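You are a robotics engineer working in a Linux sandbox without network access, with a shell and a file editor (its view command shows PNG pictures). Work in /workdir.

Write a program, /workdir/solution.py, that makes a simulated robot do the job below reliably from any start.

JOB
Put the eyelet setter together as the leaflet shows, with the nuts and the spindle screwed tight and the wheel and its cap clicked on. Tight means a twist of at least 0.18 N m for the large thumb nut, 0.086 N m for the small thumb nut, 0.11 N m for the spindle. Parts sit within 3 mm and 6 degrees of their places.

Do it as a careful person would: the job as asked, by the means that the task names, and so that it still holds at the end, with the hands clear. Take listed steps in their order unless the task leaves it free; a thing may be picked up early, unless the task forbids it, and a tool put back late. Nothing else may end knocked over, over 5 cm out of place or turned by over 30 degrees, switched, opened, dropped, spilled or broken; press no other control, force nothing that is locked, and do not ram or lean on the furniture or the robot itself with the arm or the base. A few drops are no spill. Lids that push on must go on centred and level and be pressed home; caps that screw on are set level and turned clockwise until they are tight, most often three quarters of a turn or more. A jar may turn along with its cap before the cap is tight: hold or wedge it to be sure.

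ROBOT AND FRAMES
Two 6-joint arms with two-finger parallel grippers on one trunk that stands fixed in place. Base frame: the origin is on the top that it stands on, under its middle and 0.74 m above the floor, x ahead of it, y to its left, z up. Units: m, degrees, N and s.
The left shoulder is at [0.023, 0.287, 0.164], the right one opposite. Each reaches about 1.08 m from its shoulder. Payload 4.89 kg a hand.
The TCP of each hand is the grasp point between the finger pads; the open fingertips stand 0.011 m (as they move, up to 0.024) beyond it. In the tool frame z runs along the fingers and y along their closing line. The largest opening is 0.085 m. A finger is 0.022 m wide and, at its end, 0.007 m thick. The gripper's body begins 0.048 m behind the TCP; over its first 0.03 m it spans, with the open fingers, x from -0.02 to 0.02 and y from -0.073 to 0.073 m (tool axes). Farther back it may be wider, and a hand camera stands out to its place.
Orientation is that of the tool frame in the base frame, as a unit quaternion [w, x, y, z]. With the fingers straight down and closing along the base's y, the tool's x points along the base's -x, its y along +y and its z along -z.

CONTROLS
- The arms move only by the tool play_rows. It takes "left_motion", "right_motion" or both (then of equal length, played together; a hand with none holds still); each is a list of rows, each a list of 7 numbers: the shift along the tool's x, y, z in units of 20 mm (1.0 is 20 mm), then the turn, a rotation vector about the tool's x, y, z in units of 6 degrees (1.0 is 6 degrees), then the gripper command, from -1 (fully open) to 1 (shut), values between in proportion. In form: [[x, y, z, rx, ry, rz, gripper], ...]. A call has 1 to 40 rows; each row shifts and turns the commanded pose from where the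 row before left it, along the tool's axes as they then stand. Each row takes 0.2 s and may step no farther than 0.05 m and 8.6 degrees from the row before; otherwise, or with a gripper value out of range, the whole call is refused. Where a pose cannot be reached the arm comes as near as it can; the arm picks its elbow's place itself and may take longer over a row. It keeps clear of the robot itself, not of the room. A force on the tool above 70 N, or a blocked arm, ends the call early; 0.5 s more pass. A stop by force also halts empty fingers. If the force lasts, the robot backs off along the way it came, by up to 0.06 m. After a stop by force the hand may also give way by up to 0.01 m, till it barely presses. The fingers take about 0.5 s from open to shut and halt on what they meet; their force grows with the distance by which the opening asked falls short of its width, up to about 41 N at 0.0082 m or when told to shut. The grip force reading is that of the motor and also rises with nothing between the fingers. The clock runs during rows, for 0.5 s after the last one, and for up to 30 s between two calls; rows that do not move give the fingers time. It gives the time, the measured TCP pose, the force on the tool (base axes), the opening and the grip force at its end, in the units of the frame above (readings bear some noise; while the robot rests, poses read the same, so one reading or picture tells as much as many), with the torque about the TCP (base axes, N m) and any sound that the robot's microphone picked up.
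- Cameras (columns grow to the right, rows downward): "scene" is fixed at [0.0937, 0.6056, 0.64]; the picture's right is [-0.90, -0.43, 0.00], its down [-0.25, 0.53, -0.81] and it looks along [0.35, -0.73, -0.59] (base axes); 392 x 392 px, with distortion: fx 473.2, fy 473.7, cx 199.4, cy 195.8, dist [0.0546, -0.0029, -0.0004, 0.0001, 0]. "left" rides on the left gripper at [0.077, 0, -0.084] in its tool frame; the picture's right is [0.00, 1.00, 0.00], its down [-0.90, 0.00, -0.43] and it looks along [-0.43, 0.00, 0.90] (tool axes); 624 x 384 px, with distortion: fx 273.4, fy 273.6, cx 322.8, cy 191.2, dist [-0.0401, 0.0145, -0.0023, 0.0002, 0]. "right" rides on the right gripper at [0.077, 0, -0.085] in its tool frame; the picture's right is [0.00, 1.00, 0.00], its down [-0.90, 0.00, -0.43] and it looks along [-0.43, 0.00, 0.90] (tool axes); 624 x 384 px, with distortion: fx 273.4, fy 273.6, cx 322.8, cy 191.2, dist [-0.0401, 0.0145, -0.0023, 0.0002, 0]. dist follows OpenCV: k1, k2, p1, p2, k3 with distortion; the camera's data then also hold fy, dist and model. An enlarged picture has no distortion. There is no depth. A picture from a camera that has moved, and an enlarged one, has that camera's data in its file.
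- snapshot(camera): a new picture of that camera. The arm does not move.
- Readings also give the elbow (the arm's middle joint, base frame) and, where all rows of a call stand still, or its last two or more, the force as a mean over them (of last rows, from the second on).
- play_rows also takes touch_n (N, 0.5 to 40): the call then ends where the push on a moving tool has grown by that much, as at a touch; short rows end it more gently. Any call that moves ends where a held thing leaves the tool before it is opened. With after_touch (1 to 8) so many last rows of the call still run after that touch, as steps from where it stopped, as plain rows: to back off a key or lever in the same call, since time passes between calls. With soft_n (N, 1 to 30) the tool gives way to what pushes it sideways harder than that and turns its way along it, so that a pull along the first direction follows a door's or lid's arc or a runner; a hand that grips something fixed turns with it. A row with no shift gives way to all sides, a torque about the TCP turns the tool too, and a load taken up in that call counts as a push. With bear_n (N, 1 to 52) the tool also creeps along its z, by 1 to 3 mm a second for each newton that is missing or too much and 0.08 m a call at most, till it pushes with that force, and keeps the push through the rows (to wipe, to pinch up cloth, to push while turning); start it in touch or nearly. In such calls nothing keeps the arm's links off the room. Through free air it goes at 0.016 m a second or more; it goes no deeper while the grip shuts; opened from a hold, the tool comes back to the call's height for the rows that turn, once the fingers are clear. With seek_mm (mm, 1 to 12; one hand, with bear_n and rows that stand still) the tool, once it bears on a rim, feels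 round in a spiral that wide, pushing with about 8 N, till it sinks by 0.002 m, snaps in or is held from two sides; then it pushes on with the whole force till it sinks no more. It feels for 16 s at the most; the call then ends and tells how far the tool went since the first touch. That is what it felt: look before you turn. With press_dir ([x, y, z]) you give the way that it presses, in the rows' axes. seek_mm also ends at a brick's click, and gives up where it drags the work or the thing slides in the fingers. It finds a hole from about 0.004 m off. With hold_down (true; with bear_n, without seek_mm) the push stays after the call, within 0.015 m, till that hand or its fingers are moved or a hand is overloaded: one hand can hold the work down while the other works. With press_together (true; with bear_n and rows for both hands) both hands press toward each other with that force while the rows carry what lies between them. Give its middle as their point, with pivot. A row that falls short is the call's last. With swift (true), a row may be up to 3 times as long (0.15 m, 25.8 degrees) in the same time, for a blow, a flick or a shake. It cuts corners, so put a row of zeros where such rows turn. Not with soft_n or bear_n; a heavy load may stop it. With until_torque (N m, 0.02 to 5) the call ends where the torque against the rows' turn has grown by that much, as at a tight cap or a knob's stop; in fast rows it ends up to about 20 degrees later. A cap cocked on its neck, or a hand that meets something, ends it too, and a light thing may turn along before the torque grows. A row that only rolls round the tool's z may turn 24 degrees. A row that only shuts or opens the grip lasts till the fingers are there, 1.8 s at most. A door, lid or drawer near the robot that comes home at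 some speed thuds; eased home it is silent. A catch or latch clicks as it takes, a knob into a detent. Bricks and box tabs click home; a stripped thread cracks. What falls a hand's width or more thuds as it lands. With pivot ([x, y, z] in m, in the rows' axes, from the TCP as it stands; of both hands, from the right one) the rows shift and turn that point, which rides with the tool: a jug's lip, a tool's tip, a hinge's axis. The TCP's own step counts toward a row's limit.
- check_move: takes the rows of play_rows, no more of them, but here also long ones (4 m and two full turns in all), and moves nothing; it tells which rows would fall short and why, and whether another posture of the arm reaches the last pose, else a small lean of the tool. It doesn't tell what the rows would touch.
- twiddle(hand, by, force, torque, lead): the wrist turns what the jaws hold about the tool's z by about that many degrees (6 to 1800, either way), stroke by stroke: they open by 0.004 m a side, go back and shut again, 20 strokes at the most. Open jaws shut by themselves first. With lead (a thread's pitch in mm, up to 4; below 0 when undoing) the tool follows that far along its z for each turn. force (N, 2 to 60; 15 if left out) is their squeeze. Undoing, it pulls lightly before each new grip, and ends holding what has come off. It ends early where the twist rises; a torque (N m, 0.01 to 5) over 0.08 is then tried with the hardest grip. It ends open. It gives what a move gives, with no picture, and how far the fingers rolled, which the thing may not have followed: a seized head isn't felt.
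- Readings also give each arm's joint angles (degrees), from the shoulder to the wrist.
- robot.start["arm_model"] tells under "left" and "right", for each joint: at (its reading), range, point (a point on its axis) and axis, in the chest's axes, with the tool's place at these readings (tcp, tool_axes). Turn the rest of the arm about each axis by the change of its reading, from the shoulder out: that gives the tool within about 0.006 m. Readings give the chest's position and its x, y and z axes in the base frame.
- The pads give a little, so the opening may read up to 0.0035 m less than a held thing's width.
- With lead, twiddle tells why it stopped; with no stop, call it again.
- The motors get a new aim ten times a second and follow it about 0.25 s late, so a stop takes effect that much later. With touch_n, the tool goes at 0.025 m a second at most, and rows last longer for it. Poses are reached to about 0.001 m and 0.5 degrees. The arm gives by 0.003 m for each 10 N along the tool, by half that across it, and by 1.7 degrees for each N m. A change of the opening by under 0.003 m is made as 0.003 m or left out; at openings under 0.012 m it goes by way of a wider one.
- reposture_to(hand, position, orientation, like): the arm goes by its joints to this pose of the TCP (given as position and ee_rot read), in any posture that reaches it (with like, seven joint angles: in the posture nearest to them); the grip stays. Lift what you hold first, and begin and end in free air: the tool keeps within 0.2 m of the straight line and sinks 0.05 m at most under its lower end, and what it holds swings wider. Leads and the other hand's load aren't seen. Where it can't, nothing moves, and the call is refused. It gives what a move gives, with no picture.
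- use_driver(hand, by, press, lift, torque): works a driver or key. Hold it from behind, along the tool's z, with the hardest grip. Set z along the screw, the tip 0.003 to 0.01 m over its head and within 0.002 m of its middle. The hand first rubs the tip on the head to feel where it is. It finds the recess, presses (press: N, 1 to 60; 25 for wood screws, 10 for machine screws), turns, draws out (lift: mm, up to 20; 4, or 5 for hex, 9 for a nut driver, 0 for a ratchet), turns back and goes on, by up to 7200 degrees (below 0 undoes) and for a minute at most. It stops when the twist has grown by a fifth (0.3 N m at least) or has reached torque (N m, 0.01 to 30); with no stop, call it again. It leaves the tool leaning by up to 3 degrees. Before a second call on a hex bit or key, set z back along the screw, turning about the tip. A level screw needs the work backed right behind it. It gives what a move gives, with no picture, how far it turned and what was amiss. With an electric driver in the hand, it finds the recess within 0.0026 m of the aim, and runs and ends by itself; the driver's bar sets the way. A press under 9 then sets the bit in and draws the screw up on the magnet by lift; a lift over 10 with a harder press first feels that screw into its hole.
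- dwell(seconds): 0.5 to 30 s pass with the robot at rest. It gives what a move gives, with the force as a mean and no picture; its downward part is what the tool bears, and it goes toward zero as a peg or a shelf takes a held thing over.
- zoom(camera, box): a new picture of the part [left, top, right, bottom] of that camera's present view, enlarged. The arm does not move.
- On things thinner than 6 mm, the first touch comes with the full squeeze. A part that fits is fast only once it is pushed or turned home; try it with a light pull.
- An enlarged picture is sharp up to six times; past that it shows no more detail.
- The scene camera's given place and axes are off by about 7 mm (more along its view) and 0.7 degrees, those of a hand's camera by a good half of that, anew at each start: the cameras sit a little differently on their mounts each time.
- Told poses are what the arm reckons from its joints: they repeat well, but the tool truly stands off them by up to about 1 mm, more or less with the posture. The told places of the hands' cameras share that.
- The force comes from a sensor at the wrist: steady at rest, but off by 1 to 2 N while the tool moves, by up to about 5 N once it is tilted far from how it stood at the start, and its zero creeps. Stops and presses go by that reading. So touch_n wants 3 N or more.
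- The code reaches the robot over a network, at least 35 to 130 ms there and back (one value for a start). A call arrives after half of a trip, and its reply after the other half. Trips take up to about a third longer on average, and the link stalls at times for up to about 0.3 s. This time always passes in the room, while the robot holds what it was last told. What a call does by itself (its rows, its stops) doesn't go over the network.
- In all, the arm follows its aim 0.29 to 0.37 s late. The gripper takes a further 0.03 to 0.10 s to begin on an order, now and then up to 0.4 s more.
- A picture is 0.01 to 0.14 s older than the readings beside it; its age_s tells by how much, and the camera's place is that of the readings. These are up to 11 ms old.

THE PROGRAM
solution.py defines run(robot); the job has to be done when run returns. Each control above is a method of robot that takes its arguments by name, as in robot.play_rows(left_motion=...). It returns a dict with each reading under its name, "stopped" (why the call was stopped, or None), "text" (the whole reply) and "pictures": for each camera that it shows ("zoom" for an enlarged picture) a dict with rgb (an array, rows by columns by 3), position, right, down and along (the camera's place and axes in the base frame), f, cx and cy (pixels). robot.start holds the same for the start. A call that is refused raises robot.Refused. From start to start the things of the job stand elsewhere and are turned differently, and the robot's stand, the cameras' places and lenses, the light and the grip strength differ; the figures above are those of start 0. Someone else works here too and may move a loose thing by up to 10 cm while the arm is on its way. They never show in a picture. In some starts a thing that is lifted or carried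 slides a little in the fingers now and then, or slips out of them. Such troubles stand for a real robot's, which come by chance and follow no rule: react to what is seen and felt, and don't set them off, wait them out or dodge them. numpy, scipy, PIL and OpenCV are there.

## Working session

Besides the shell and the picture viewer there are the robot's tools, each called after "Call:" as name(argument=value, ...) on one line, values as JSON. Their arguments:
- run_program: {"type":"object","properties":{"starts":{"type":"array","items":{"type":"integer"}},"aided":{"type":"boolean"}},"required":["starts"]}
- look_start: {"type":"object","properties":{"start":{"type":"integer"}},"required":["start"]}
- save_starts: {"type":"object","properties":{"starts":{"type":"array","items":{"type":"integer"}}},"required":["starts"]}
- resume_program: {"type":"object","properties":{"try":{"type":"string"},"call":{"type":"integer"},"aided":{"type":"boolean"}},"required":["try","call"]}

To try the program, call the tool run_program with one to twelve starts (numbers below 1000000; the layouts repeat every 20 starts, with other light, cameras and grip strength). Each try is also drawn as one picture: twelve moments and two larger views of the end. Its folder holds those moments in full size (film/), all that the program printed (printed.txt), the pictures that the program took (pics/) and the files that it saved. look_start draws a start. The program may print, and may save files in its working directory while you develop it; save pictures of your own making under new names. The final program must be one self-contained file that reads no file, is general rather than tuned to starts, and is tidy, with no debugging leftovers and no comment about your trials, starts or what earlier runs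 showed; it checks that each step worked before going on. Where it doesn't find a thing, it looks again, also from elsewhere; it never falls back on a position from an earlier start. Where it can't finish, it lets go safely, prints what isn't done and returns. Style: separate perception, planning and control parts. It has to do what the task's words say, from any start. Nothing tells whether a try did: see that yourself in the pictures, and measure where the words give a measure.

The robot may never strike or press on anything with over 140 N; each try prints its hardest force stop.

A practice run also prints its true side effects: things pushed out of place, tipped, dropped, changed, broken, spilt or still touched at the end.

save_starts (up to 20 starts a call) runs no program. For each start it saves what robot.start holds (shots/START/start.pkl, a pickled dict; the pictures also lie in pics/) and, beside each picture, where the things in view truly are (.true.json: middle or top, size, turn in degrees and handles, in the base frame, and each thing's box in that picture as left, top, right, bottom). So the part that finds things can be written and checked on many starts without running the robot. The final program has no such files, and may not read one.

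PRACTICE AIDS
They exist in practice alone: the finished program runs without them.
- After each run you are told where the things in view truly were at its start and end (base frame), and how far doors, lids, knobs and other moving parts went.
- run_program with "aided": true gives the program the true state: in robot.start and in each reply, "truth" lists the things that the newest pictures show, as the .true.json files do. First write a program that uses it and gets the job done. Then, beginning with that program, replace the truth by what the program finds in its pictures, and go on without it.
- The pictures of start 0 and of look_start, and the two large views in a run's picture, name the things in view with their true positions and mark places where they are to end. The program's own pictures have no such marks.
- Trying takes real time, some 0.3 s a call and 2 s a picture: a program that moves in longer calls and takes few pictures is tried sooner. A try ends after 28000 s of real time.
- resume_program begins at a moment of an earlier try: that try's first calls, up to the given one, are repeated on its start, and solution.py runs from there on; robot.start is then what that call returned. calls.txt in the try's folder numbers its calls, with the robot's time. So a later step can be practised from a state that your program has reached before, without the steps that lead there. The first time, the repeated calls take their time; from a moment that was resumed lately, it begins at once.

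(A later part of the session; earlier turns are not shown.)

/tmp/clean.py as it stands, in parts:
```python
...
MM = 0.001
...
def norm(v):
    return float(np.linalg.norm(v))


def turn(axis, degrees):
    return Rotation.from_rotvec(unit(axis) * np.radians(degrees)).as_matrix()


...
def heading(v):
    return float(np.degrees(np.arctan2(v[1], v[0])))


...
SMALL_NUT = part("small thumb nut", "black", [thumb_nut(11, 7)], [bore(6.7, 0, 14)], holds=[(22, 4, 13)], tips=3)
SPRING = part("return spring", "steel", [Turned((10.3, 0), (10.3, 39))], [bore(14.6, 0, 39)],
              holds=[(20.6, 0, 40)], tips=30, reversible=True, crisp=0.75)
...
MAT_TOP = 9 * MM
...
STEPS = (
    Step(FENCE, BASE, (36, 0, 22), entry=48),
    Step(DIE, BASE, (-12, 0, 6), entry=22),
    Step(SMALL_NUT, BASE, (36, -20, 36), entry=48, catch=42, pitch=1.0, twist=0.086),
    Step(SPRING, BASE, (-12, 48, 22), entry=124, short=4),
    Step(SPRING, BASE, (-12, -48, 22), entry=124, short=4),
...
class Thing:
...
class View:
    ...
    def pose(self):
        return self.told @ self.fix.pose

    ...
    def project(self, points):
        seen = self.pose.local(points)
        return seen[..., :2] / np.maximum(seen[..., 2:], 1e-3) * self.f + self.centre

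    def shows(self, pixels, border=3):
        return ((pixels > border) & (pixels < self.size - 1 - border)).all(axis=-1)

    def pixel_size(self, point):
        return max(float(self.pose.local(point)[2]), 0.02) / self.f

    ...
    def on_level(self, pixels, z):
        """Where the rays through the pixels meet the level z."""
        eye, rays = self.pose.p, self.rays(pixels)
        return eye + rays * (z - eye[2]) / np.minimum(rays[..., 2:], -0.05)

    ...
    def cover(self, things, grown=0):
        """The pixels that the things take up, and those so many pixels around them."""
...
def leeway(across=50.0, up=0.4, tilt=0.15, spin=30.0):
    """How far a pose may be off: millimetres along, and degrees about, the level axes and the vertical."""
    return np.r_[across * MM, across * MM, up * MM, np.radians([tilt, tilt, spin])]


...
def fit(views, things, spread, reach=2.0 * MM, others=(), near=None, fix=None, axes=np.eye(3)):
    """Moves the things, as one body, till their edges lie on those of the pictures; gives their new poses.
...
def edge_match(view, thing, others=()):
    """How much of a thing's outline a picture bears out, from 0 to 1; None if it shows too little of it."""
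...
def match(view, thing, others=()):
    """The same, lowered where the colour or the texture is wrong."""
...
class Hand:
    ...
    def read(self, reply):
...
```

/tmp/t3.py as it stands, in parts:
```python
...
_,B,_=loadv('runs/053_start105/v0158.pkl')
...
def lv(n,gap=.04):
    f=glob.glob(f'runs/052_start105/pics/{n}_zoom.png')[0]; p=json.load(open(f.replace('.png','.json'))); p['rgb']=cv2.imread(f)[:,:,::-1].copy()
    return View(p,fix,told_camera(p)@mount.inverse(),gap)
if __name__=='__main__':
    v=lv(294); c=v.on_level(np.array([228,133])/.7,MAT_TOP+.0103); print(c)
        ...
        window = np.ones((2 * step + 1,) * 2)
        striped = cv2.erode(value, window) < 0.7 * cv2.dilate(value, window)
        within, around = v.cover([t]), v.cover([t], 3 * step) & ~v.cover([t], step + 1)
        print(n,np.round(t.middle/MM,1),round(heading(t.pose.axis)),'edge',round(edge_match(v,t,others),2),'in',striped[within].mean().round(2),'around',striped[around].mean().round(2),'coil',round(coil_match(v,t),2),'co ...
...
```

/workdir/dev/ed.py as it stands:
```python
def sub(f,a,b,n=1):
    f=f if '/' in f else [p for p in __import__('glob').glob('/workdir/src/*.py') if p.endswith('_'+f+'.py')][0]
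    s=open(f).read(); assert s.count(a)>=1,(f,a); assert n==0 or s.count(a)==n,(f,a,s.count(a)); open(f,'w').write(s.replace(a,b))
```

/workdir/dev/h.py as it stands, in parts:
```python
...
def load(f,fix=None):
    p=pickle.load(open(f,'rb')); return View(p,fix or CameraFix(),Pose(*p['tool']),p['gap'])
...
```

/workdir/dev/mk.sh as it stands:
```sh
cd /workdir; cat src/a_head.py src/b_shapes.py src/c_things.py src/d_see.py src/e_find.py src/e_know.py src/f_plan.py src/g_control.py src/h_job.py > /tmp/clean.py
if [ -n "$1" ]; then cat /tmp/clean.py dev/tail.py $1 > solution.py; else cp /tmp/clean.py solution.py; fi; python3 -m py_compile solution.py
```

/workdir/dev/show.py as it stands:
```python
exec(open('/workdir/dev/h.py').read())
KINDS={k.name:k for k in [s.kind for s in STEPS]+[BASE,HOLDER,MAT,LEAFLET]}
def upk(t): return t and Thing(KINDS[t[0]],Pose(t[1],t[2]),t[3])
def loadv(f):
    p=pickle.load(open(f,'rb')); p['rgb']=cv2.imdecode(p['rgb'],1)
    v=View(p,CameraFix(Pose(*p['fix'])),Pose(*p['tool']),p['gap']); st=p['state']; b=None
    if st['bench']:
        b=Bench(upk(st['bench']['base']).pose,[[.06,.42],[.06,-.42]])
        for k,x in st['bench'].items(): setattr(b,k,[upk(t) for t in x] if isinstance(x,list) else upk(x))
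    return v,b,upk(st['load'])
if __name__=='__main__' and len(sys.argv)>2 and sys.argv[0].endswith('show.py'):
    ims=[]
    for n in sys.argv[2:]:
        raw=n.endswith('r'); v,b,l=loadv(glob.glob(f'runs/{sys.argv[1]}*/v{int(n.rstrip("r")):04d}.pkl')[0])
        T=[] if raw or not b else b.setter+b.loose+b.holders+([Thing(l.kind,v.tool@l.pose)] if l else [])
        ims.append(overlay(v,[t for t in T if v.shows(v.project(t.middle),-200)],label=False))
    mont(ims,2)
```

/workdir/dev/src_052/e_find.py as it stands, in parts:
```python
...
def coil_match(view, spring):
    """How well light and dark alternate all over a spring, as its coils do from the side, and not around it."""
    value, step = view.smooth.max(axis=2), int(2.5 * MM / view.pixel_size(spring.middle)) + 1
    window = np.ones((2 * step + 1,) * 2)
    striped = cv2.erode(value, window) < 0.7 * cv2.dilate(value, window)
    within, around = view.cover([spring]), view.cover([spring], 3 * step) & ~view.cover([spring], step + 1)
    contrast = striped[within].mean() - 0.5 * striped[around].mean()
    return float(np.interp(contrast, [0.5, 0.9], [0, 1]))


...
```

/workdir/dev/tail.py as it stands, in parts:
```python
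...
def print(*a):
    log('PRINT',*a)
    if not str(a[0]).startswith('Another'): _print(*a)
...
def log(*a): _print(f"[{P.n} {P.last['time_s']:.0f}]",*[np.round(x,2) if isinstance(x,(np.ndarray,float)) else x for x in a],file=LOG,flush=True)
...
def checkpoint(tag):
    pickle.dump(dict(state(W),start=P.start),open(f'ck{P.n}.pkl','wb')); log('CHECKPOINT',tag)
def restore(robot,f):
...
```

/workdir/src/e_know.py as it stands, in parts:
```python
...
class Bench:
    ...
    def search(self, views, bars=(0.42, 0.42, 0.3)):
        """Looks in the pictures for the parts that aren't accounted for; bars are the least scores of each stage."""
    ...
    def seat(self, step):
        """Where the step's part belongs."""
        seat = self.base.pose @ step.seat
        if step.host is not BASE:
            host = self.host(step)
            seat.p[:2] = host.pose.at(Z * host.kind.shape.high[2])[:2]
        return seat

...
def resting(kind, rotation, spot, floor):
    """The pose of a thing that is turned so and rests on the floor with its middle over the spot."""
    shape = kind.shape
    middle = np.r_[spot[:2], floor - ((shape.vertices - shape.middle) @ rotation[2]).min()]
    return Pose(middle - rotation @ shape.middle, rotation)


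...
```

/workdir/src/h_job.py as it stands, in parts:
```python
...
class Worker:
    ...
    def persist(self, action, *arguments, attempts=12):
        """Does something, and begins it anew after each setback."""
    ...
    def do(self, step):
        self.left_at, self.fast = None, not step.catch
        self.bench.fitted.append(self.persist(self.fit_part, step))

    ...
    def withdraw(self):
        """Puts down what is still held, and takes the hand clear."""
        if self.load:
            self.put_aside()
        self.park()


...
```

View /workdir/pics/m1.png

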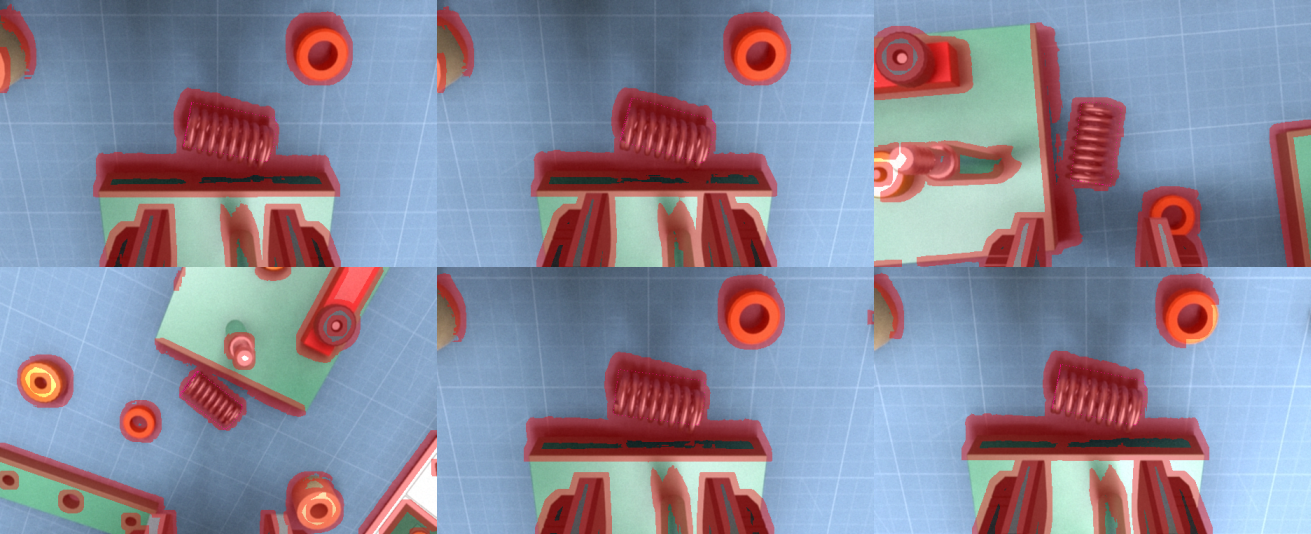

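```bash
cd /workdir && export OMP_NUM_THREADS=1 && grep -H "close return spring.* t\(89\|90\|91\)" runs/0[345]*/log.txt | cut -c1-150 | head -40; cat dev/det2.sh; sed -n 1,40p dev/det2.py
```

```text
runs/033_start62/log.txt:[202 341]  close return spring 0.3 [208.2 122.   17.6] t89.6 y15 moved [-1.93  2.32 -0.  ]
runs/033_start62/log.txt:[221 365]  close return spring 0.29 [208.5 119.9  17.5] t89.2 y-7 moved [-1.43  1.15 -0.  ]
runs/033_start62/log.txt:[240 389]  close return spring 0.29 [208.1 118.9  19.7] t89.3 y-39 moved [-1.94  0.06 -0.  ]
runs/033_start62/log.txt:[259 413]  close return spring 0.4 [208.3 123.7  17.5] t89.3 y-6 moved [-1.9   4.03  0.  ]
runs/033_start62/log.txt:[278 437]  close return spring 0.34 [208.3 115.6  19.8] t89.3 y1 moved [-1.68 -2.93  0.  ]
runs/033_start62/log.txt:[297 462]  close return spring 0.38 [208.4 122.   16.9] t89.1 y3 moved [-1.67  2.56  0.  ]
runs/033_start62/log.txt:[316 486]  close return spring 0.31 [208.2 118.9  18.6] t89.3 y1 moved [-1.99 -0.7  -0.  ]
runs/037_start62/log.txt:[220 350]  close return spring 0.47 [275.6 128.3  19.3] t89.9 y75 moved [-0.41 -0.22 -0.01]
runs/037_start62/log.txt:[256 391]  close return spring 0.45 [239.9 136.4  19.9] t91.6 y-115 moved [-0.38 -0.18 -0.  ]
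runs/040_start69/log.txt:[282 379]  close return spring 0.4 [281.5 236.4  19.6] t91.7 y-173 moved [ 0.27  0.05 -0.  ]
runs/043_start85/log.txt:[254 396]  close return spring 0.69 [ 406.9 -194.1   19.1] t90.1 y-62 moved [-1.4  -0.5  -0.01]
runs/043_start85/log.txt:[258 402]  close return spring 0.68 [ 406.9 -194.4   19.1] t90.1 y-62 moved [-0.13 -0.34 -0.  ]
runs/043_start85/log.txt:[262 407]  close return spring 0.69 [ 407.  -194.4   19.1] t90.1 y-62 moved [ 0.09 -0.04 -0.  ]
runs/043_start85/log.txt:[268 421]  close return spring 0.61 [ 407.5 -195.4   19.1] t90.1 y-63 moved [ 0.78 -0.9  -0.  ]
runs/043_start85/log.txt:[274 435]  close return spring 0.75 [ 407.5 -195.5   19.1] t90.1 y-63 moved [-0.21 -0.15 -0.  ]
runs/043_start85/log.txt:[278 441]  close return spring 0.74 [ 407.6 -195.3   19.1] t90.1 y-64 moved [ 0.07  0.15 -0.  ]
runs/043_start85/log.txt:[282 445]  close return spring 0.74 [ 407.5 -195.4   19.1] t90.2 y-64 moved [ 0.    0.01 -0.  ]
runs/043_start85/log.txt:[288 459]  close return spring 0.63 [ 407.2 -195.5   19.1] t90.2 y-65 moved [ 0.06 -0.01 -0.  ]
runs/043_start85/log.txt:[296 476]  close return spring 0.74 [ 407.4 -195.5   19.1] t90.2 y-65 moved [-0.21 -0.12 -0.  ]
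runs/043_start85/log.txt:[300 481]  close return spring 0.75 [ 407.4 -195.5   19.1] t90.2 y-65 moved [-0.08  0.01 -0.  ]
runs/043_start85/log.txt:[304 486]  close return spring 0.74 [ 407.9 -195.3   19.1] t90.2 y-65 moved [ 0.43  0.17 -0.  ]
runs/043_start85/log.txt:[310 500]  close return spring 0.63 [ 407.4 -195.8   19.1] t90.2 y-67 moved [ 0.08 -0.34 -0.  ]
runs/043_start85/log.txt:[316 514]  close return spring 0.74 [ 407.8 -195.1   19.1] t90.2 y-65 moved [-0.22  0.45 -0.  ]
runs/043_start85/log.txt:[320 520]  close return spring 0.74 [ 407.7 -195.3   19.1] t90.2 y-66 moved [ 0.06 -0.08 -0.  ]
runs/043_start85/log.txt:[324 526]  close return spring 0.73 [ 407.7 -195.3   19.1] t90.2 y-66 moved [ 0.03 -0.02 -0.  ]
runs/043_start85/log.txt:[330 540]  close return spring 0.61 [ 407.4 -195.5   19.1] t90.2 y-67 moved [ 0.04 -0.06 -0.  ]
runs/043_start85/log.txt:[338 558]  close return spring 0.75 [ 407.7 -195.2   19.1] t90.2 y-66 moved [-0.09  0.12 -0.  ]
runs/043_start85/log.txt:[342 564]  close return spring 0.74 [ 407.7 -195.1   19.1] t90.3 y-67 moved [-0.02  0.1  -0.  ]
runs/043_start85/log.txt:[346 570]  close return spring 0.74 [ 407.7 -195.1   19.1] t90.3 y-67 moved [-0.01  0.02 -0.  ]
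runs/043_start85/log.txt:[352 585]  close return spring 0.61 [ 407.2 -195.8   19.1] t90.3 y-69 moved [ 0.13 -0.51 -0.  ]
runs/043_start85/log.txt:[358 600]  close return spring 0.73 [ 407.7 -195.5   19.1] t90.3 y-67 moved [-0.08  0.15 -0.  ]
runs/043_start85/log.txt:[362 605]  close return spring 0.74 [ 407.4 -195.2   19.1] t90.3 y-67 moved [-0.29  0.23 -0.  ]
runs/043_start85/log.txt:[366 611]  close return spring 0.75 [ 407.4 -195.2   19.1] t90.3 y-67 moved [ 0.06  0.02 -0.  ]
runs/043_start85/log.txt:[372 626]  close return spring 0.64 [ 407.2 -195.8   19.1] t90.3 y-69 moved [ 0.16 -0.43 -0.  ]
runs/043_start85/log.txt:[380 643]  close return spring 0.74 [ 407.6 -195.6   19.1] t90.3 y-67 moved [-0.03  0.11 -0.  ]
runs/043_start85/log.txt:[384 649]  close return spring 0.74 [ 407.4 -195.5   19.1] t90.3 y-68 moved [-0.24  0.04 -0.  ]
runs/043_start85/log.txt:[388 656]  close return spring 0.74 [ 407.3 -195.5   19.1] t90.3 y-68 moved [-0.01  0.02 -0.  ]
runs/043_start85/log.txt:[394 670]  close return spring 0.63 [ 408.3 -195.1   19.1] t90.3 y-67 moved [ 0.72  0.34 -0.01]
runs/043_start85/log.txt:[400 684]  close return spring 0.74 [ 407.6 -195.5   19.1] t90.3 y-68 moved [-0.54 -0.4  -0.  ]
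runs/043_start85/log.txt:[404 690]  close return spring 0.74 [ 407.5 -195.4   19.1] t90.3 y-68 moved [ 0.03  0.15 -0.  ]
export OMP_NUM_THREADS=1; (python3 dev/det2.py $(seq 20 29) > /tmp/a.txt 2>&1 & python3 dev/det2.py $(seq 30 39) > /tmp/b.txt 2>&1; wait); cat /tmp/a.txt /tmp/b.txt
exec(open('/workdir/dev/h.py').read())
for n in map(int,sys.argv[1:]):
    vs,b=tiles(n); t0=time.time(); bench=Bench(b.pose,[[.06,.42],[.06,-.42]]); m0=bench.mat.pose; l0=bench.leaflet.pose
    bench.fit_furniture(vs); bench.search(vs); tr=truth(n); s=''
    for o in bench.loose:
        c=[t for t in tr if t['name']==o.kind.name]
        if not c: s+=f' ?{o.kind.name} {o.score:.2f}'; continue
        near=min(c,key=lambda t:norm(o.middle-t['centre'])); d=norm(o.middle-near['centre']); dt=abs(near['tilt']-o.pose.tilt)
        if d>.006 or dt>8 or o.score<.52: s+=f' [{o.kind.name} sc{o.score:.2f} d{d/MM:.0f} tilt{o.pose.tilt:.0f}/{near["tilt"]}]'
        if o.kind is FENCE and abs(wrap(o.pose.yaw-near['yaw']))>5: s+=f' fenceyaw{o.pose.yaw:.0f}/{near["yaw"]}'
        if o.kind is SPINDLE and abs(wrap(heading(o.pose.axis)-near["yaw"]+180))>5: s+=f' sp{wrap(heading(o.pose.axis)-near["yaw"]):.0f}'
    print(n,round(time.time()-t0,1),'H',len(bench.holders),'miss',[k.name for k in bench.missing()],np.round((bench.mat.pose.p-m0.p)[:2]/MM),np.round((bench.leaflet.pose.p-l0.p)[:2]/MM),s,flush=True)
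    pickle.dump(dict(base=(b.pose.p,b.pose.R),things=[(t.kind.name,t.pose.p,t.pose.R) for t in bench.loose+bench.holders]),open(f'dev/bench{n%20}.pkl','wb'))
```

```bash
cd /workdir && export OMP_NUM_THREADS=1 && cat > /tmp/t4.py <<'E'
exec(open('/tmp/t3.py').read().split("if __name__")[0])
def feats(view,spring):
    out=[]
    value=view.smooth.max(axis=2); px=view.pixel_size(spring.middle)
    step=int(2.5*MM/px)+1; window=np.ones((2*step+1,)*2)
    within, around = view.cover([spring]), view.cover([spring], 3 * step) & ~view.cover([spring], step + 1)
    if within.sum()<50 or not around.any(): return None
    s=cv2.erode(value, window) < 0.7 * cv2.dilate(value, window)
    out+=[s[within].mean(),s[around].mean()]
    for r in (0.7,0.8):
        s=cv2.morphologyEx(value,cv2.MORPH_OPEN,window) < r*cv2.morphologyEx(value,cv2.MORPH_CLOSE,window)
        out+=[s[within].mean(),s[around].mean()]
    return out
rng=np.random.default_rng(0); pos=[];neg=[]
runs=sorted({f.split('/')[1] for f in glob.glob('runs/0[345]*/log.txt') if any('return spring' in l and (' t89' in l or ' t90' in l or ' t91' in l) for l in open(f))} - {'033_start62'})
print(runs)
for r in runs:
    fs=sorted(glob.glob(f'runs/{r}/v*.pkl')); k=0
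    for f in fs:
        st=pickle.load(open(f,'rb'))['state']
        if not st['bench'] or not any(t[0]=='return spring' and abs(t[2][2,2])<.2 for t in st['bench']['loose']): continue
        v,b,l=loadv(f)
        for t in b.loose:
            if t.kind is SPRING and abs(t.pose.tilt-90)<10 and v.shows(v.project(t.middle),40) and not v.cover([v.fingers])[tuple(v.project(t.middle).astype(int)[::-1])] and k<14:
                t2=Thing(SPRING,fit([v],[t],leeway(2,.05,.05,3),2*MM,b.things)[0]); x=feats(v,t2); e=edge_match(v,t2,b.things)
                if x and e: pos.append((r,f[-8:-4],round(v.pixel_size(t.middle)/MM,2),round(e,2),*np.round(x,2))); k+=1
c=[.375,-.0895,0]
for n in (294,302,307,346,354,839):
    v=lv(n); t=Thing(SPRING,fit([v],[Thing(SPRING,resting(SPRING,turn(Z,-9)@turn(Y,90),c,MAT_TOP))],leeway(2,.05,.05,3),2*MM,B.setter)[0]); pos.append(('052',n,round(v.pixel_size(t.middle)/MM,2),round(edge_match(v,t,B.setter),2),*np.round(feats(v,t),2)))
for p in pos: print(*p)
# negatives
fs=[f for r in ('042_start70','042_start73','043_start81','043_start87','046_start72') for f in sorted(glob.glob(f'runs/{r}/v*.pkl'))[20::9]]
for f in fs:
    v,b,l=loadv(f)
    if not b: continue
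    for t in b.loose+b.fitted+b.holders+[b.base]:
        for _ in range(2):
            if not v.shows(v.project(t.middle),40): continue
            spot=v.on_level(v.project(t.middle),MAT_TOP+.0103)+rng.normal(0,.004,3)
            s=Thing(SPRING,resting(SPRING,turn(Z,rng.uniform(0,180))@turn(Y,90),spot,MAT_TOP)); x=feats(v,s)
            if x: neg.append((t.kind.name,*x))
pickle.dump((pos,neg),open('/tmp/pn.pkl','wb'))
for name in sorted({n[0] for n in neg}):
    A=np.array([n[1:] for n in neg if n[0]==name]); C=A[:,::2]-.5*A[:,1::2]
    print(name,len(A),'median',np.round(np.median(C,0),2),'max',np.round(C.max(0),2))
E
python3 /tmp/t4.py
```

```text
['037_start62', '040_start69', '043_start85', '044_start85', '046_start64', '046_start66', '046_start67', '046_start73', '046_start74', '046_start75', '046_start76', '048_start76', '050_start74']
037_start62 0208 0.11 0.74 1.0 0.94 0.94 0.54 0.97 0.6
043_start85 0228 0.33 0.51 1.0 0.08 0.76 0.0 0.83 0.0
044_start85 0274 0.11 0.57 1.0 0.94 0.99 0.5 1.0 0.61
044_start85 0293 0.11 0.96 1.0 0.9 0.98 0.33 0.99 0.44
046_start66 0399 0.11 0.8 1.0 0.91 0.98 0.49 0.99 0.58
046_start66 0418 0.11 0.78 1.0 1.0 0.99 0.42 1.0 0.62
046_start66 0468 0.11 0.85 1.0 0.89 0.96 0.25 0.97 0.43
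046_start67 0442 0.11 0.62 1.0 0.92 0.99 0.49 1.0 0.64
046_start67 0471 0.11 0.86 1.0 0.95 0.99 0.24 1.0 0.4
046_start73 0237 0.11 0.76 1.0 0.9 0.96 0.54 0.98 0.63
046_start73 0286 0.11 0.89 1.0 0.92 0.97 0.35 0.99 0.47
046_start75 0401 0.11 0.9 1.0 0.87 1.0 0.23 1.0 0.35
046_start76 0384 0.11 0.67 1.0 0.87 0.94 0.37 0.98 0.47
046_start76 0406 0.11 1.07 1.0 0.9 1.0 0.3 1.0 0.49
048_start76 0493 0.11 0.87 1.0 0.9 0.99 0.28 1.0 0.37
050_start74 0328 0.15 0.74 1.0 0.71 0.92 0.17 0.95 0.27
052 294 0.32 0.4 1.0 0.52 0.89 0.05 0.93 0.13
052 302 0.36 0.47 1.0 0.2 0.72 0.0 0.8 0.02
052 307 0.49 0.54 1.0 0.18 0.7 0.0 0.8 0.02
052 346 0.32 0.33 1.0 0.62 0.92 0.01 0.95 0.05
052 354 0.38 0.35 1.0 0.3 0.8 0.01 0.89 0.06
052 839 0.33 0.33 1.0 0.63 0.93 0.01 0.95 0.07
base 42 median [0.21 0.   0.06] max [0.69 0.44 0.48]
buffer 60 median [0.37 0.09 0.16] max [0.67 0.55 0.58]
cloth fence 42 median [0.3  0.01 0.04] max [0.52 0.34 0.39]
hand wheel 2 median [0.04 0.07 0.07] max [0.06 0.07 0.08]
holder 46 median [0.4  0.02 0.06] max [0.6  0.18 0.27]
hub cap 14 median [0.35 0.01 0.03] max [0.52 0.07 0.12]
large thumb nut 34 median [0.43 0.09 0.12] max [0.63 0.22 0.26]
lower die 36 median [0.45 0.07 0.13] max [0.66 0.51 0.68]
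ram plate 20 median [0.3  0.02 0.03] max [0.49 0.19 0.37]
return spring 54 median [0.3  0.06 0.12] max [0.72 0.58 0.59]
small thumb nut 38 median [0.49 0.1  0.15] max [0.67 0.33 0.44]
spindle 4 median [0.43 0.09 0.17] max [0.56 0.22 0.23]
top punch 22 median [0.2  0.01 0.01] max [0.62 0.12 0.19]
yoke 20 median [0.4  0.08 0.11] max [0.51 0.14 0.22]
```

```bash
cd /workdir && export OMP_NUM_THREADS=1 && cat > /tmp/t5.py <<'E'
exec(open('/tmp/t4.py').read().split("rng=")[0])
import re
rows=[]
for r in ['037_start62', '040_start69', '043_start85', '046_start64', '046_start66', '046_start67', '046_start73', '046_start74', '046_start75', '046_start76']:
    fs=sorted(glob.glob(f'runs/{r}/v*.pkl')); ns=[int(f[-8:-4]) for f in fs]; k=0
    for l in open(f'runs/{r}/log.txt'):
        m=re.match(r'\[(\d+) \d+\]  (close|around) (return spring|\(\').* t(89|90|91)',l)
        if not m or k>=2: continue
        n=int(m[1]); later=[f for f,i in zip(fs,ns) if i>n][:3]; sp=None
        xyz=np.array(re.search(r'\[([-\d. ]+)\]',l[l.index(']')+1:])[1].split(),float)*MM
        for f in later:
            _,b,_=loadv(f); c=[t for t in b.loose if t.kind is SPRING and abs(t.pose.tilt-90)<10 and norm(t.pose.p-xyz)<.004]
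            if c: sp=c[0]; break
        if not sp: continue
        k+=1
        for f in [f for f,i in zip(fs,ns) if n-(16 if m[2]=='around' else 1)<i<=n]:
            v,b,_=loadv(f)
            if not v.shows(v.project(sp.middle),20): continue
            t=Thing(SPRING,fit([v],[sp],leeway(2,.05,.05,3),2*MM,b.setter)[0]); x=feats(v,t); e=edge_match(v,t,b.setter)
            if x and e: print(r,f[-8:-4],round(v.pixel_size(t.middle)/MM,2),round(e,2),'| old',round(x[0]-x[1]/2,2),'| .7',np.round(x[2:4],2),'| .8',np.round(x[4:],2))
c=[.375,-.0895,0]
for n in (311,312,316,317,321,322,328,329,333,334,339,340):
    v=lv(n); s=Thing(SPRING,resting(SPRING,turn(Z,-9)@turn(Y,90),c,MAT_TOP))
    if not v.shows(v.project(s.middle),20): continue
    t=Thing(SPRING,fit([v],[s],leeway(4,.05,.05,3),3*MM,B.setter)[0]); x=feats(v,t); e=edge_match(v,t,B.setter)
    if x and e: print('052',n,round(v.pixel_size(t.middle)/MM,2),round(e,2),'| old',round(x[0]-x[1]/2,2),'| .7',np.round(x[2:4],2),'| .8',np.round(x[4:],2))
E
python3 /tmp/t5.py
```

```text
037_start62 0188 0.32 0.47 | old 0.9 | .7 [0.85 0.  ] | .8 [0.94 0.01]
037_start62 0192 0.33 0.47 | old 0.89 | .7 [0.86 0.  ] | .8 [0.95 0.01]
037_start62 0196 0.37 0.41 | old 0.93 | .7 [0.78 0.  ] | .8 [0.88 0.  ]
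037_start62 0200 0.49 0.37 | old 0.87 | .7 [0.77 0.  ] | .8 [0.9 0. ]
043_start85 0212 0.32 0.42 | old 0.85 | .7 [0.85 0.  ] | .8 [0.92 0.01]
043_start85 0216 0.32 0.38 | old 0.85 | .7 [0.83 0.  ] | .8 [0.91 0.01]
043_start85 0220 0.36 0.46 | old 0.93 | .7 [0.86 0.  ] | .8 [0.95 0.  ]
043_start85 0224 0.56 0.69 | old 1.0 | .7 [0.75 0.  ] | .8 [0.86 0.  ]
046_start64 0339 0.32 0.42 | old 0.97 | .7 [0.73 0.  ] | .8 [0.88 0.  ]
046_start64 0343 0.32 0.39 | old 0.95 | .7 [0.78 0.  ] | .8 [0.91 0.  ]
046_start64 0347 0.39 0.4 | old 0.88 | .7 [0.84 0.  ] | .8 [0.91 0.  ]
046_start64 0351 0.46 0.49 | old 0.96 | .7 [0.73 0.  ] | .8 [0.87 0.  ]
046_start64 0357 0.33 0.53 | old 0.97 | .7 [0.79 0.  ] | .8 [0.9 0. ]
046_start66 0448 0.33 0.51 | old 0.88 | .7 [0.77 0.  ] | .8 [0.9  0.01]
046_start66 0452 0.36 0.39 | old 0.87 | .7 [0.76 0.  ] | .8 [0.88 0.  ]
046_start66 0456 0.45 0.36 | old 0.94 | .7 [0.69 0.  ] | .8 [0.79 0.  ]
046_start66 0460 0.33 0.44 | old 0.96 | .7 [0.72 0.  ] | .8 [0.82 0.01]
046_start67 0422 0.34 0.38 | old 0.83 | .7 [0.8  0.01] | .8 [0.88 0.02]
046_start67 0426 0.34 0.37 | old 0.82 | .7 [0.81 0.02] | .8 [0.91 0.03]
046_start67 0430 0.39 0.34 | old 0.79 | .7 [0.93 0.03] | .8 [0.96 0.05]
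046_start67 0434 0.51 0.59 | old 1.0 | .7 [0.76 0.  ] | .8 [0.87 0.  ]
046_start67 0451 0.31 0.5 | old 0.9 | .7 [0.85 0.  ] | .8 [0.94 0.  ]
046_start67 0455 0.36 0.48 | old 0.85 | .7 [0.85 0.01] | .8 [0.91 0.03]
046_start67 0459 0.47 0.53 | old 0.98 | .7 [0.74 0.  ] | .8 [0.84 0.  ]
046_start73 0221 0.34 0.52 | old 0.85 | .7 [0.83 0.05] | .8 [0.9  0.19]
046_start73 0225 0.45 0.54 | old 0.88 | .7 [0.74 0.  ] | .8 [0.85 0.01]
046_start73 0229 0.33 0.46 | old 0.85 | .7 [0.82 0.06] | .8 [0.91 0.15]
046_start74 0304 0.3 0.49 | old 0.89 | .7 [0.88 0.02] | .8 [0.94 0.04]
046_start74 0308 0.36 0.36 | old 0.73 | .7 [0.89 0.03] | .8 [0.94 0.11]
046_start74 0312 0.48 0.42 | old 0.84 | .7 [0.76 0.04] | .8 [0.85 0.08]
046_start74 0316 0.33 0.54 | old 0.88 | .7 [0.87 0.02] | .8 [0.93 0.04]
046_start75 0383 0.38 0.46 | old 0.81 | .7 [0.89 0.  ] | .8 [0.94 0.01]
046_start75 0387 0.53 0.5 | old 0.9 | .7 [0.76 0.01] | .8 [0.83 0.01]
046_start75 0393 0.33 0.48 | old 0.96 | .7 [0.78 0.  ] | .8 [0.86 0.  ]
046_start76 0360 0.35 0.46 | old 0.84 | .7 [0.89 0.  ] | .8 [0.94 0.01]
046_start76 0364 0.36 0.51 | old 0.79 | .7 [0.87 0.02] | .8 [0.94 0.04]
046_start76 0368 0.37 0.48 | old 0.81 | .7 [0.88 0.  ] | .8 [0.93 0.01]
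046_start76 0372 0.5 0.67 | old 0.98 | .7 [0.78 0.  ] | .8 [0.88 0.  ]
052 317 0.69 0.48 | old 0.95 | .7 [0.63 0.  ] | .8 [0.72 0.01]
052 334 0.7 0.37 | old 0.74 | .7 [0.63 0.  ] | .8 [0.71 0.  ]
```

```bash
cd /workdir && export OMP_NUM_THREADS=1 && cat > /tmp/t6.py <<'E'
exec(open('/tmp/t3.py').read().split("if __name__")[0])
import copy
def run(tag,views,b,bars):
    b=copy.copy(b); b.loose=[t for t in b.loose if not(t.kind is SPRING and (abs(t.pose.tilt-90)<15 or tag.startswith('052') and t.pose.p[1]<0.0))]
    before=list(b.loose); b.search(views,bars)
    print(tag,[(t.kind.name,round(t.score,2),np.round(t.middle/MM),round(t.pose.tilt),round(heading(t.pose.axis)%180)) for t in b.loose if t not in before and t.kind is SPRING],flush=True)
print([(t.kind.name,np.round(t.middle/MM)) for t in B.loose if t.kind is SPRING])
for ns in ((298,302,307),(350,354,359),(400,404,408),(843,847,851)): run(f'052 {ns}',[lv(n) for n in ns],B,(0.5,0.48,0.48))
run('052 survey',[lv(n) for n in (311,312,316,317,321,322,328,329,333,334,339,340)],B,(0.42,0.42,0.3))
for r,ns in (('037_start62',(192,196,200)),('043_start85',(216,220,224)),('046_start64',(343,347,351)),('046_start66',(448,452,456)),('046_start67',(426,430,434)),('046_start74',(304,308,312)),('046_start76',(364,368,372))):
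    L=[loadv(f'runs/{r}/v{n:04d}.pkl') for n in ns]; run(r,[x[0] for x in L],L[-1][1],(0.5,0.48,0.48))
E
python3 /tmp/t6.py > /tmp/old.txt; cat > /tmp/e.py <<'E'
exec(open('/workdir/dev/ed.py').read())
sub('find','''    striped = cv2.erode(value, window) < 0.7 * cv2.dilate(value, window)
''','''    striped = cv2.morphologyEx(value, cv2.MORPH_OPEN, window) < 0.8 * cv2.morphologyEx(value, cv2.MORPH_CLOSE, window)
''')
sub('find','''[0.5, 0.9], [0, 1]''','''[0.45, 0.8], [0, 1]''')
E
python3 /tmp/e.py; python3 /tmp/t6.py > /tmp/new.txt; cat /tmp/old.txt; echo; cat /tmp/new.txt
```

```text
[('return spring', array([ 378., -105.,   28.])), ('return spring', array([ 457., -113.,   28.]))]
052 (298, 302, 307) []
052 (350, 354, 359) []
052 (400, 404, 408) []
052 (843, 847, 851) [('return spring', 0.53, array([375., -89.,  20.]), 90, 164)]
052 survey [('return spring', 0.62, array([378., -87.,  19.]), 90, 165), ('return spring', 0.32, array([376., -80.,  28.]), 0, 67)]
037_start62 [('return spring', 0.63, array([233., 128.,  17.]), 88, 148)]
043_start85 [('return spring', 0.65, array([ 402., -175.,   18.]), 89, 109)]
046_start64 [('return spring', 0.62, array([308., 133.,  19.]), 85, 63)]
046_start66 [('return spring', 0.62, array([423., 256.,  18.]), 87, 170)]
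046_start67 [('return spring', 0.53, array([302., -39.,  19.]), 90, 87)]
046_start74 [('return spring', 0.49, array([ 473., -205.,   16.]), 88, 1)]
046_start76 [('return spring', 0.58, array([493., -17.,  18.]), 85, 171), ('return spring', 0.62, array([ 502., -123.,   26.]), 34, 97)]

[('return spring', array([ 378., -105.,   28.])), ('return spring', array([ 457., -113.,   28.]))]
052 (298, 302, 307) [('return spring', 0.64, array([376., -87.,  18.]), 88, 164)]
052 (350, 354, 359) [('return spring', 0.58, array([379., -89.,  18.]), 89, 161)]
052 (400, 404, 408) [('return spring', 0.5, array([374., -81.,  18.]), 88, 169)]
052 (843, 847, 851) [('return spring', 0.63, array([375., -89.,  20.]), 90, 164)]
052 survey [('return spring', 0.57, array([378., -87.,  19.]), 90, 165), ('return spring', 0.32, array([376., -80.,  28.]), 0, 67)]
037_start62 [('return spring', 0.64, array([233., 128.,  17.]), 88, 148)]
043_start85 [('return spring', 0.68, array([ 402., -175.,   18.]), 89, 109)]
046_start64 [('return spring', 0.65, array([308., 133.,  19.]), 85, 63)]
046_start66 [('return spring', 0.64, array([423., 256.,  18.]), 87, 170)]
046_start67 [('return spring', 0.64, array([302., -39.,  19.]), 90, 87)]
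046_start74 [('return spring', 0.65, array([ 473., -205.,   16.]), 88, 1)]
046_start76 [('return spring', 0.7, array([491., -17.,  18.]), 88, 174), ('return spring', 0.62, array([ 502., -123.,   26.]), 34, 97)]
```

```bash
cd /workdir && export OMP_NUM_THREADS=1; sh dev/det2.sh; python3 - <<'E'
import pickle
d=pickle.load(open('/workdir/runs/053_start105/ck114.pkl','rb')); s=pickle.load(open('/workdir/runs/053_start105/v0595.pkl','rb'))['state']
pickle.dump(dict(s,start=d['start']),open('/workdir/runs/053_start105/ck595.pkl','wb')); print(s['n'],s['step'],s['hand'],s['load'])
E
cat > /tmp/r.py <<'E'
_fs=fitting_spin
def fitting_spin(room,step,grasp):
    r=_fs(room,step,grasp)
    return r+180 if step.kind is SMALL_NUT else r
def run(robot):
    w=restore(robot,'/workdir/runs/053_start105/ck114.pkl')
    try:
        for step in STEPS[2:3]: w.do(step)
        checkpoint('end')
    except Exception: log(traceback.format_exc()[-600:]); print('failed')
E
sh dev/mk.sh /tmp/r.py
```

```text
20 10.8 H 3 miss [] [-0. -0.] [4. 0.] 
21 10.5 H 3 miss [] [-0.  1.] [4. 1.] 
22 10.3 H 3 miss [] [-1.  2.] [1. 0.] 
23 10.1 H 3 miss [] [-1.  0.] [3. 0.]  [large thumb nut sc0.44 d5 tilt0/38]
24 10.1 H 3 miss [] [-0.  1.] [3. 0.] 
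25 9.9 H 3 miss [] [ 0. -0.] [ 4. -0.] 
26 9.8 H 3 miss [] [0. 0.] [3. 0.] 
27 10.5 H 3 miss [] [-1.  0.] [ 3. -0.] 
28 8.4 H 3 miss [] [0. 0.] [3. 0.]  [hub cap sc0.46 d2 tilt0/0]
29 9.5 H 3 miss [] [ 0. -0.] [3. 0.] 
30 9.9 H 3 miss [] [ 0. -0.] [ 4. -1.] 
31 11.1 H 3 miss [] [-0.  0.] [4. 0.] 
32 10.7 H 3 miss [] [-0.  0.] [ 3. -0.] 
33 10.8 H 3 miss [] [-1.  1.] [4. 1.] 
34 11.2 H 3 miss [] [-0.  0.] [ 4. -0.] 
35 10.7 H 3 miss [] [-0. -0.] [ 4. -0.] 
36 9.8 H 3 miss [] [-1. -0.] [ 3. -0.] 
37 11.1 H 3 miss [] [-1.  0.] [3. 0.]  sp147
38 9.5 H 3 miss [] [-0. -0.] [ 4. -1.] 
39 9.7 H 3 miss [] [-0.  0.] [3. 1.] 
595 2 left None
```

Call:
resume_program(try="053_start105", call=114)

```text
start 105: the program ran to its end; ended at 319 s after 113 calls; force stops 0; side effects: none; picture: runs/054_start105/film.png
truly, at the start (base frame, m): lower die middle [0.48, 0.145, 0.037], turned -90.0 degrees; cloth fence middle [0.26, -0.029, 0.016], turned 88.0 degrees; return spring middle [0.456, -0.112, 0.029], turned -12.0 degrees; buffer middle [0.289, 0.131, 0.015], turned 162.0 degrees; return spring middle [0.377, -0.106, 0.029], turned -70.0 degrees; buffer middle [0.335, -0.125, 0.015], turned -90.0 degrees; ram plate middle [0.344, 0.254, 0.016], turned -33.0 degrees; top punch middle [0.4, -0.235, 0.028], turned -112.0 degrees; yoke middle [0.31, -0.205, 0.016], turned 3.0 degrees; large thumb nut middle [0.216, 0.237, 0.016], turned 176.0 degrees; large thumb nut middle [0.265, -0.125, 0.016], turned 90.0 degrees; small thumb nut middle [0.498, 0.327, 0.016], turned -69.0 degrees; spindle middle [0.287, -0.275, 0.022], turned 51.0 degrees; hand wheel middle [0.581, 0.28, 0.02], turned 30.0 degrees; hub cap middle [0.364, -0.303, 0.015],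 turned -68.0 degrees; leaflet middle [0.634, 0.01, 0.142], turned -90.0 degrees
truly, at the end (base frame, m): lower die middle [0.368, 0.01, 0.031], turned -123.0 degrees; cloth fence middle [0.417, 0.01, 0.038], turned -90.0 degrees; return spring middle [0.456, -0.112, 0.029], turned -12.0 degrees; buffer middle [0.289, 0.131, 0.015], turned 162.0 degrees; return spring middle [0.377, -0.106, 0.029], turned -70.0 degrees; buffer middle [0.335, -0.125, 0.015], turned -90.0 degrees; ram plate middle [0.344, 0.254, 0.016], turned -33.0 degrees; top punch middle [0.4, -0.235, 0.028], turned -112.0 degrees; yoke middle [0.31, -0.205, 0.016], turned 3.0 degrees; large thumb nut middle [0.216, 0.237, 0.016], turned 176.0 degrees; large thumb nut middle [0.265, -0.125, 0.016], turned 90.0 degrees; small thumb nut middle [0.416, -0.01, 0.052], turned -180.0 degrees; spindle middle [0.278, -0.269, 0.022], turned 140.0 degrees; hand wheel middle [0.581, 0.28, 0.02], turned 30.0 degrees; hub cap middle [0.364, -0.303, 0.015], turned -68.0 degrees; setter base middle [0.38, 0.01, 0.071], turned -90.0 degrees
```

```bash
cd /workdir; cut -c1-200 runs/054_start105/log.txt
```

```text
[114 129] CHECKPOINT 2 small thumb nut
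[118 132]  close small thumb nut 0.78 [498.4 327.1   9. ] t0.0 y0 moved [ 0.19 -0.85 -0.  ]
[123 138]   feel False l [119.8 316.6  27.2] aim[ 0.  -0.2 -0.2] roll-6 F[ 1.  -0.4  0.4] T[0.06 0.15 0.  ] gap42.3/0.0
[125 140]  jaws 0.0 off [-0.  0. -0.]
[125 140] SETBACK the small thumb nut wasn't where the jaws closed
[125 140] PRINT Another attempt, since the small thumb nut wasn't where the jaws closed.
[131 144]  close small thumb nut 0.0 [498.2 330.4   9. ] t0.0 y0 moved [-0.25  3.29 -0.  ]
[143 153] search: missing [] holders 3 new [('nut', 0.71, 0)]
[143 153]  around ('[447.2 332.3   9.1] t0.1 y-0', 0.71)
[147 156]  close small thumb nut 0.78 [446.9 332.4   9.1] t0.1 y-0 moved [-0.31  0.09  0.  ]
[152 162]   feel False l [ 68.5 321.6  27.6] aim[-0.2  0.2 -0.5] roll-7 F[0.5 0.  0.6] T[ 0.    0.07 -0.01] gap42.0/0.0
[154 163]  jaws 0.71 off [-0.21  0.    0.  ]
[155 165]  picked l [ 68.5 321.3  47. ] aim[-0.2  0.4  0. ] roll-7 F[ 0.4  0.7 -0.3] T[-0.1   0.06 -0.03] gap21.7/38.7 lean 0.36
[158 170]  setter 0.79 moved [-0.04 -0.25] -0.07
[160 171]  inhand 0.63 SLID [ 0.25 -1.78 -0.4 ]
[163 174]  setter 0.8 moved [-0.22  0.08] 0.01
[165 176]  inhand 0.62
[167 181]   feel True l [ 36.  -20.9  67.8] aim[0.  0.3 0. ] roll-52 F[ 0.7 -0.6  0.4] T[0.09 0.15 0.  ] gap21.7/38.4
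[173 193]   feel False l [ 36.2 -20.4  69.4] aim[-0.2  0.4 -0.4] roll128 F[1.1 0.1 0.5] T[-0.03  0.14 -0.01] gap28.0/0.0
[175 196]   stroke True l [ 35.9 -20.2  69. ] aim[0.1 0.2 0. ] roll8 F[0.8 0.3 0.5] T[-0.01  0.11  0.02] gap21.7/17.2
[177 202]   stroke True l [ 36.  -20.1  68.7] aim[-0.   0.1  0. ] roll8 F[0.4 0.5 0.6] T[-0.03  0.07  0.02] gap21.7/18.7
[179 208]   stroke True l [ 35.9 -20.   68.3] aim[0.1 0.  0.1] roll8 F[0.9 0.7 0.5] T[-0.06  0.12  0.01] gap21.7/17.6
[181 214]   stroke True l [ 36.  -19.9  68.1] aim[-0.  -0.1 -0.1] roll8 F[1.2 0.5 0.1] T[-0.02  0.16  0.02] gap21.7/18.7
[183 220]   stroke True l [ 36.  -20.   67.7] aim[-0.  0.  0.] roll8 F[0.6 0.3 0.3] T[0.   0.08 0.01] gap21.7/18.0
[185 226]   stroke True l [ 35.8 -20.   67.3] aim[0.2 0.  0.1] roll8 F[0.7 0.3 0.6] T[0.01 0.09 0.02] gap21.7/18.4
[187 232]   stroke True l [ 35.7 -20.   67. ] aim[0.3 0.  0. ] roll8 F[0.7 0.5 0.9] T[-0.04  0.1   0.01] gap21.7/18.3
[189 238]   stroke True l [ 35.9 -20.1  66.6] aim[0.1 0.1 0.1] roll8 F[0.9 0.4 0.3] T[0.01 0.12 0.01] gap21.7/18.4
[191 244]   stroke True l [ 36.  -20.2  66.3] aim[-0.   0.2  0.1] roll8 F[1.  0.  0.7] T[0.02 0.13 0.01] gap21.7/18.3
[193 250]   stroke True l [ 36.  -20.1  66. ] aim[-0.   0.1  0. ] roll8 F[0.1 0.3 0.4] T[ 0.01 -0.02  0.01] gap21.3/18.9
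[195 256]   stroke True l [ 36.  -20.2  65.6] aim[-0.   0.2  0.1] roll8 F[ 0.4 -0.1  0.5] T[0.05 0.04 0.01] gap21.3/18.8
[197 262]   stroke True l [ 36.  -20.1  65.3] aim[-0.   0.1  0.1] roll8 F[0.9 0.4 0.1] T[-0.01  0.09  0.  ] gap21.3/18.3
[199 268]   stroke True l [ 36.2 -20.2  65. ] aim[-0.2  0.2  0. ] roll8 F[ 0.9 -0.4  0.7] T[ 0.02  0.06 -0.01] gap21.3/18.5
[201 274]   stroke True l [ 36.  -20.1  64.8] aim[-0.   0.1 -0.1] roll8 F[0.9 0.5 0.4] T[-0.02  0.12  0.  ] gap21.3/18.8
[203 280]   stroke True l [ 36.  -20.1  64.5] aim[-0.   0.1 -0.1] roll8 F[ 0.9 -0.3  0.5] T[0.07 0.12 0.01] gap21.3/18.1
[205 286]   stroke True l [ 35.9 -20.1  64.8] aim[ 0.1  0.1 -0.8] roll8 F[0.6 0.6 0.6] T[-0.02  0.05  0.01] gap21.3/18.4
[207 292]   stroke True l [ 36.  -20.2  64.5] aim[-0.   0.2 -0.8] roll8 F[ 0.7 -0.1  0.8] T[0.03 0.09 0.  ] gap21.3/18.6
[209 298]   stroke False l [ 35.6 -20.   63.9] aim[0. 0. 0.] roll8 F[ 0.  -0.2  1. ] T[ 0.11 -0.1  -0.05] gap21.3/18.6
[221 314]   wound 0.33 by 20.0 l [ 36. -20.  63.] aim[-0.  0.  0.] roll109 F[0.3 0.2 0.5] T[-0.1   0.11  0.33] gap21.7/39.0
[227 318]  setter 0.77 moved [ 0.57 -0.05] 0.09
[227 318]  examine (array([-0.,  0.,  0.]), 0.66)
[227 318] CHECKPOINT end
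```

```bash
cd /workdir && cat > /tmp/r.py <<'E'
def run(robot):
    w=restore(robot,'/workdir/runs/053_start105/ck595.pkl')
    try:
        w.left_at,w.fast=w.bench.seat(STEPS[2]).p,True
        w.bench.fitted.append(w.persist(w.fit_part,STEPS[2]))
        for step in STEPS[3:]: w.do(step)
        w.withdraw(); checkpoint('end')
    except Exception: log(traceback.format_exc()[-600:]); print('failed')
E
sh dev/mk.sh /tmp/r.py
```

```text
(no output)
```

Call:
resume_program(try="053_start105", call=595)

```text
start 105: the program ran to its end; ended at 902 s after 72 calls; force stops 0; side effects: none; picture: runs/055_start105/film.png
truly, at the start (base frame, m): lower die middle [0.48, 0.145, 0.037], turned -90.0 degrees; cloth fence middle [0.26, -0.029, 0.016], turned 88.0 degrees; return spring middle [0.456, -0.112, 0.029], turned -12.0 degrees; buffer middle [0.289, 0.131, 0.015], turned 162.0 degrees; return spring middle [0.377, -0.106, 0.029], turned -70.0 degrees; buffer middle [0.335, -0.125, 0.015], turned -90.0 degrees; ram plate middle [0.344, 0.254, 0.016], turned -33.0 degrees; top punch middle [0.4, -0.235, 0.028], turned -112.0 degrees; yoke middle [0.31, -0.205, 0.016], turned 3.0 degrees; large thumb nut middle [0.216, 0.237, 0.016], turned 176.0 degrees; large thumb nut middle [0.265, -0.125, 0.016], turned 90.0 degrees; small thumb nut middle [0.498, 0.327, 0.016], turned -69.0 degrees; spindle middle [0.287, -0.275, 0.022], turned 51.0 degrees; hand wheel middle [0.581, 0.28, 0.02], turned 30.0 degrees; hub cap middle [0.364, -0.303, 0.015], turned -68.0 degrees; leaflet middle [0.634, 0.01, 0.142], turned -90.0 degrees
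truly, at the end (base frame, m): lower die middle [0.358, -0.01, 0.031], turned 128.0 degrees; cloth fence middle [0.4, 0.013, 0.038], turned -60.0 degrees; return spring middle [0.46, -0.113, 0.029], turned -12.0 degrees; buffer middle [0.292, 0.13, 0.015], turned 162.0 degrees; return spring middle [0.385, -0.114, 0.029], turned -78.0 degrees; buffer middle [0.338, -0.126, 0.015], turned -90.0 degrees; ram plate middle [0.347, 0.253, 0.016], turned -33.0 degrees; top punch middle [0.404, -0.237, 0.028], turned -112.0 degrees; yoke middle [0.313, -0.206, 0.016], turned 3.0 degrees; large thumb nut middle [0.219, 0.236, 0.016], turned 176.0 degrees; large thumb nut middle [0.268, -0.126, 0.016], turned 90.0 degrees; small thumb nut middle [0.41, -0.004, 0.053], turned -87.0 degrees; spindle middle [0.281, -0.269, 0.022], turned 140.0 degrees; hand wheel middle [0.584, 0.28, 0.02], turned 30.0 degrees; hub cap middle [0.368, -0.305, 0.015], turned -68.0 degrees; setter base middle [0.369, -0.005, 0.071], turned -61.0 degrees
failed
```

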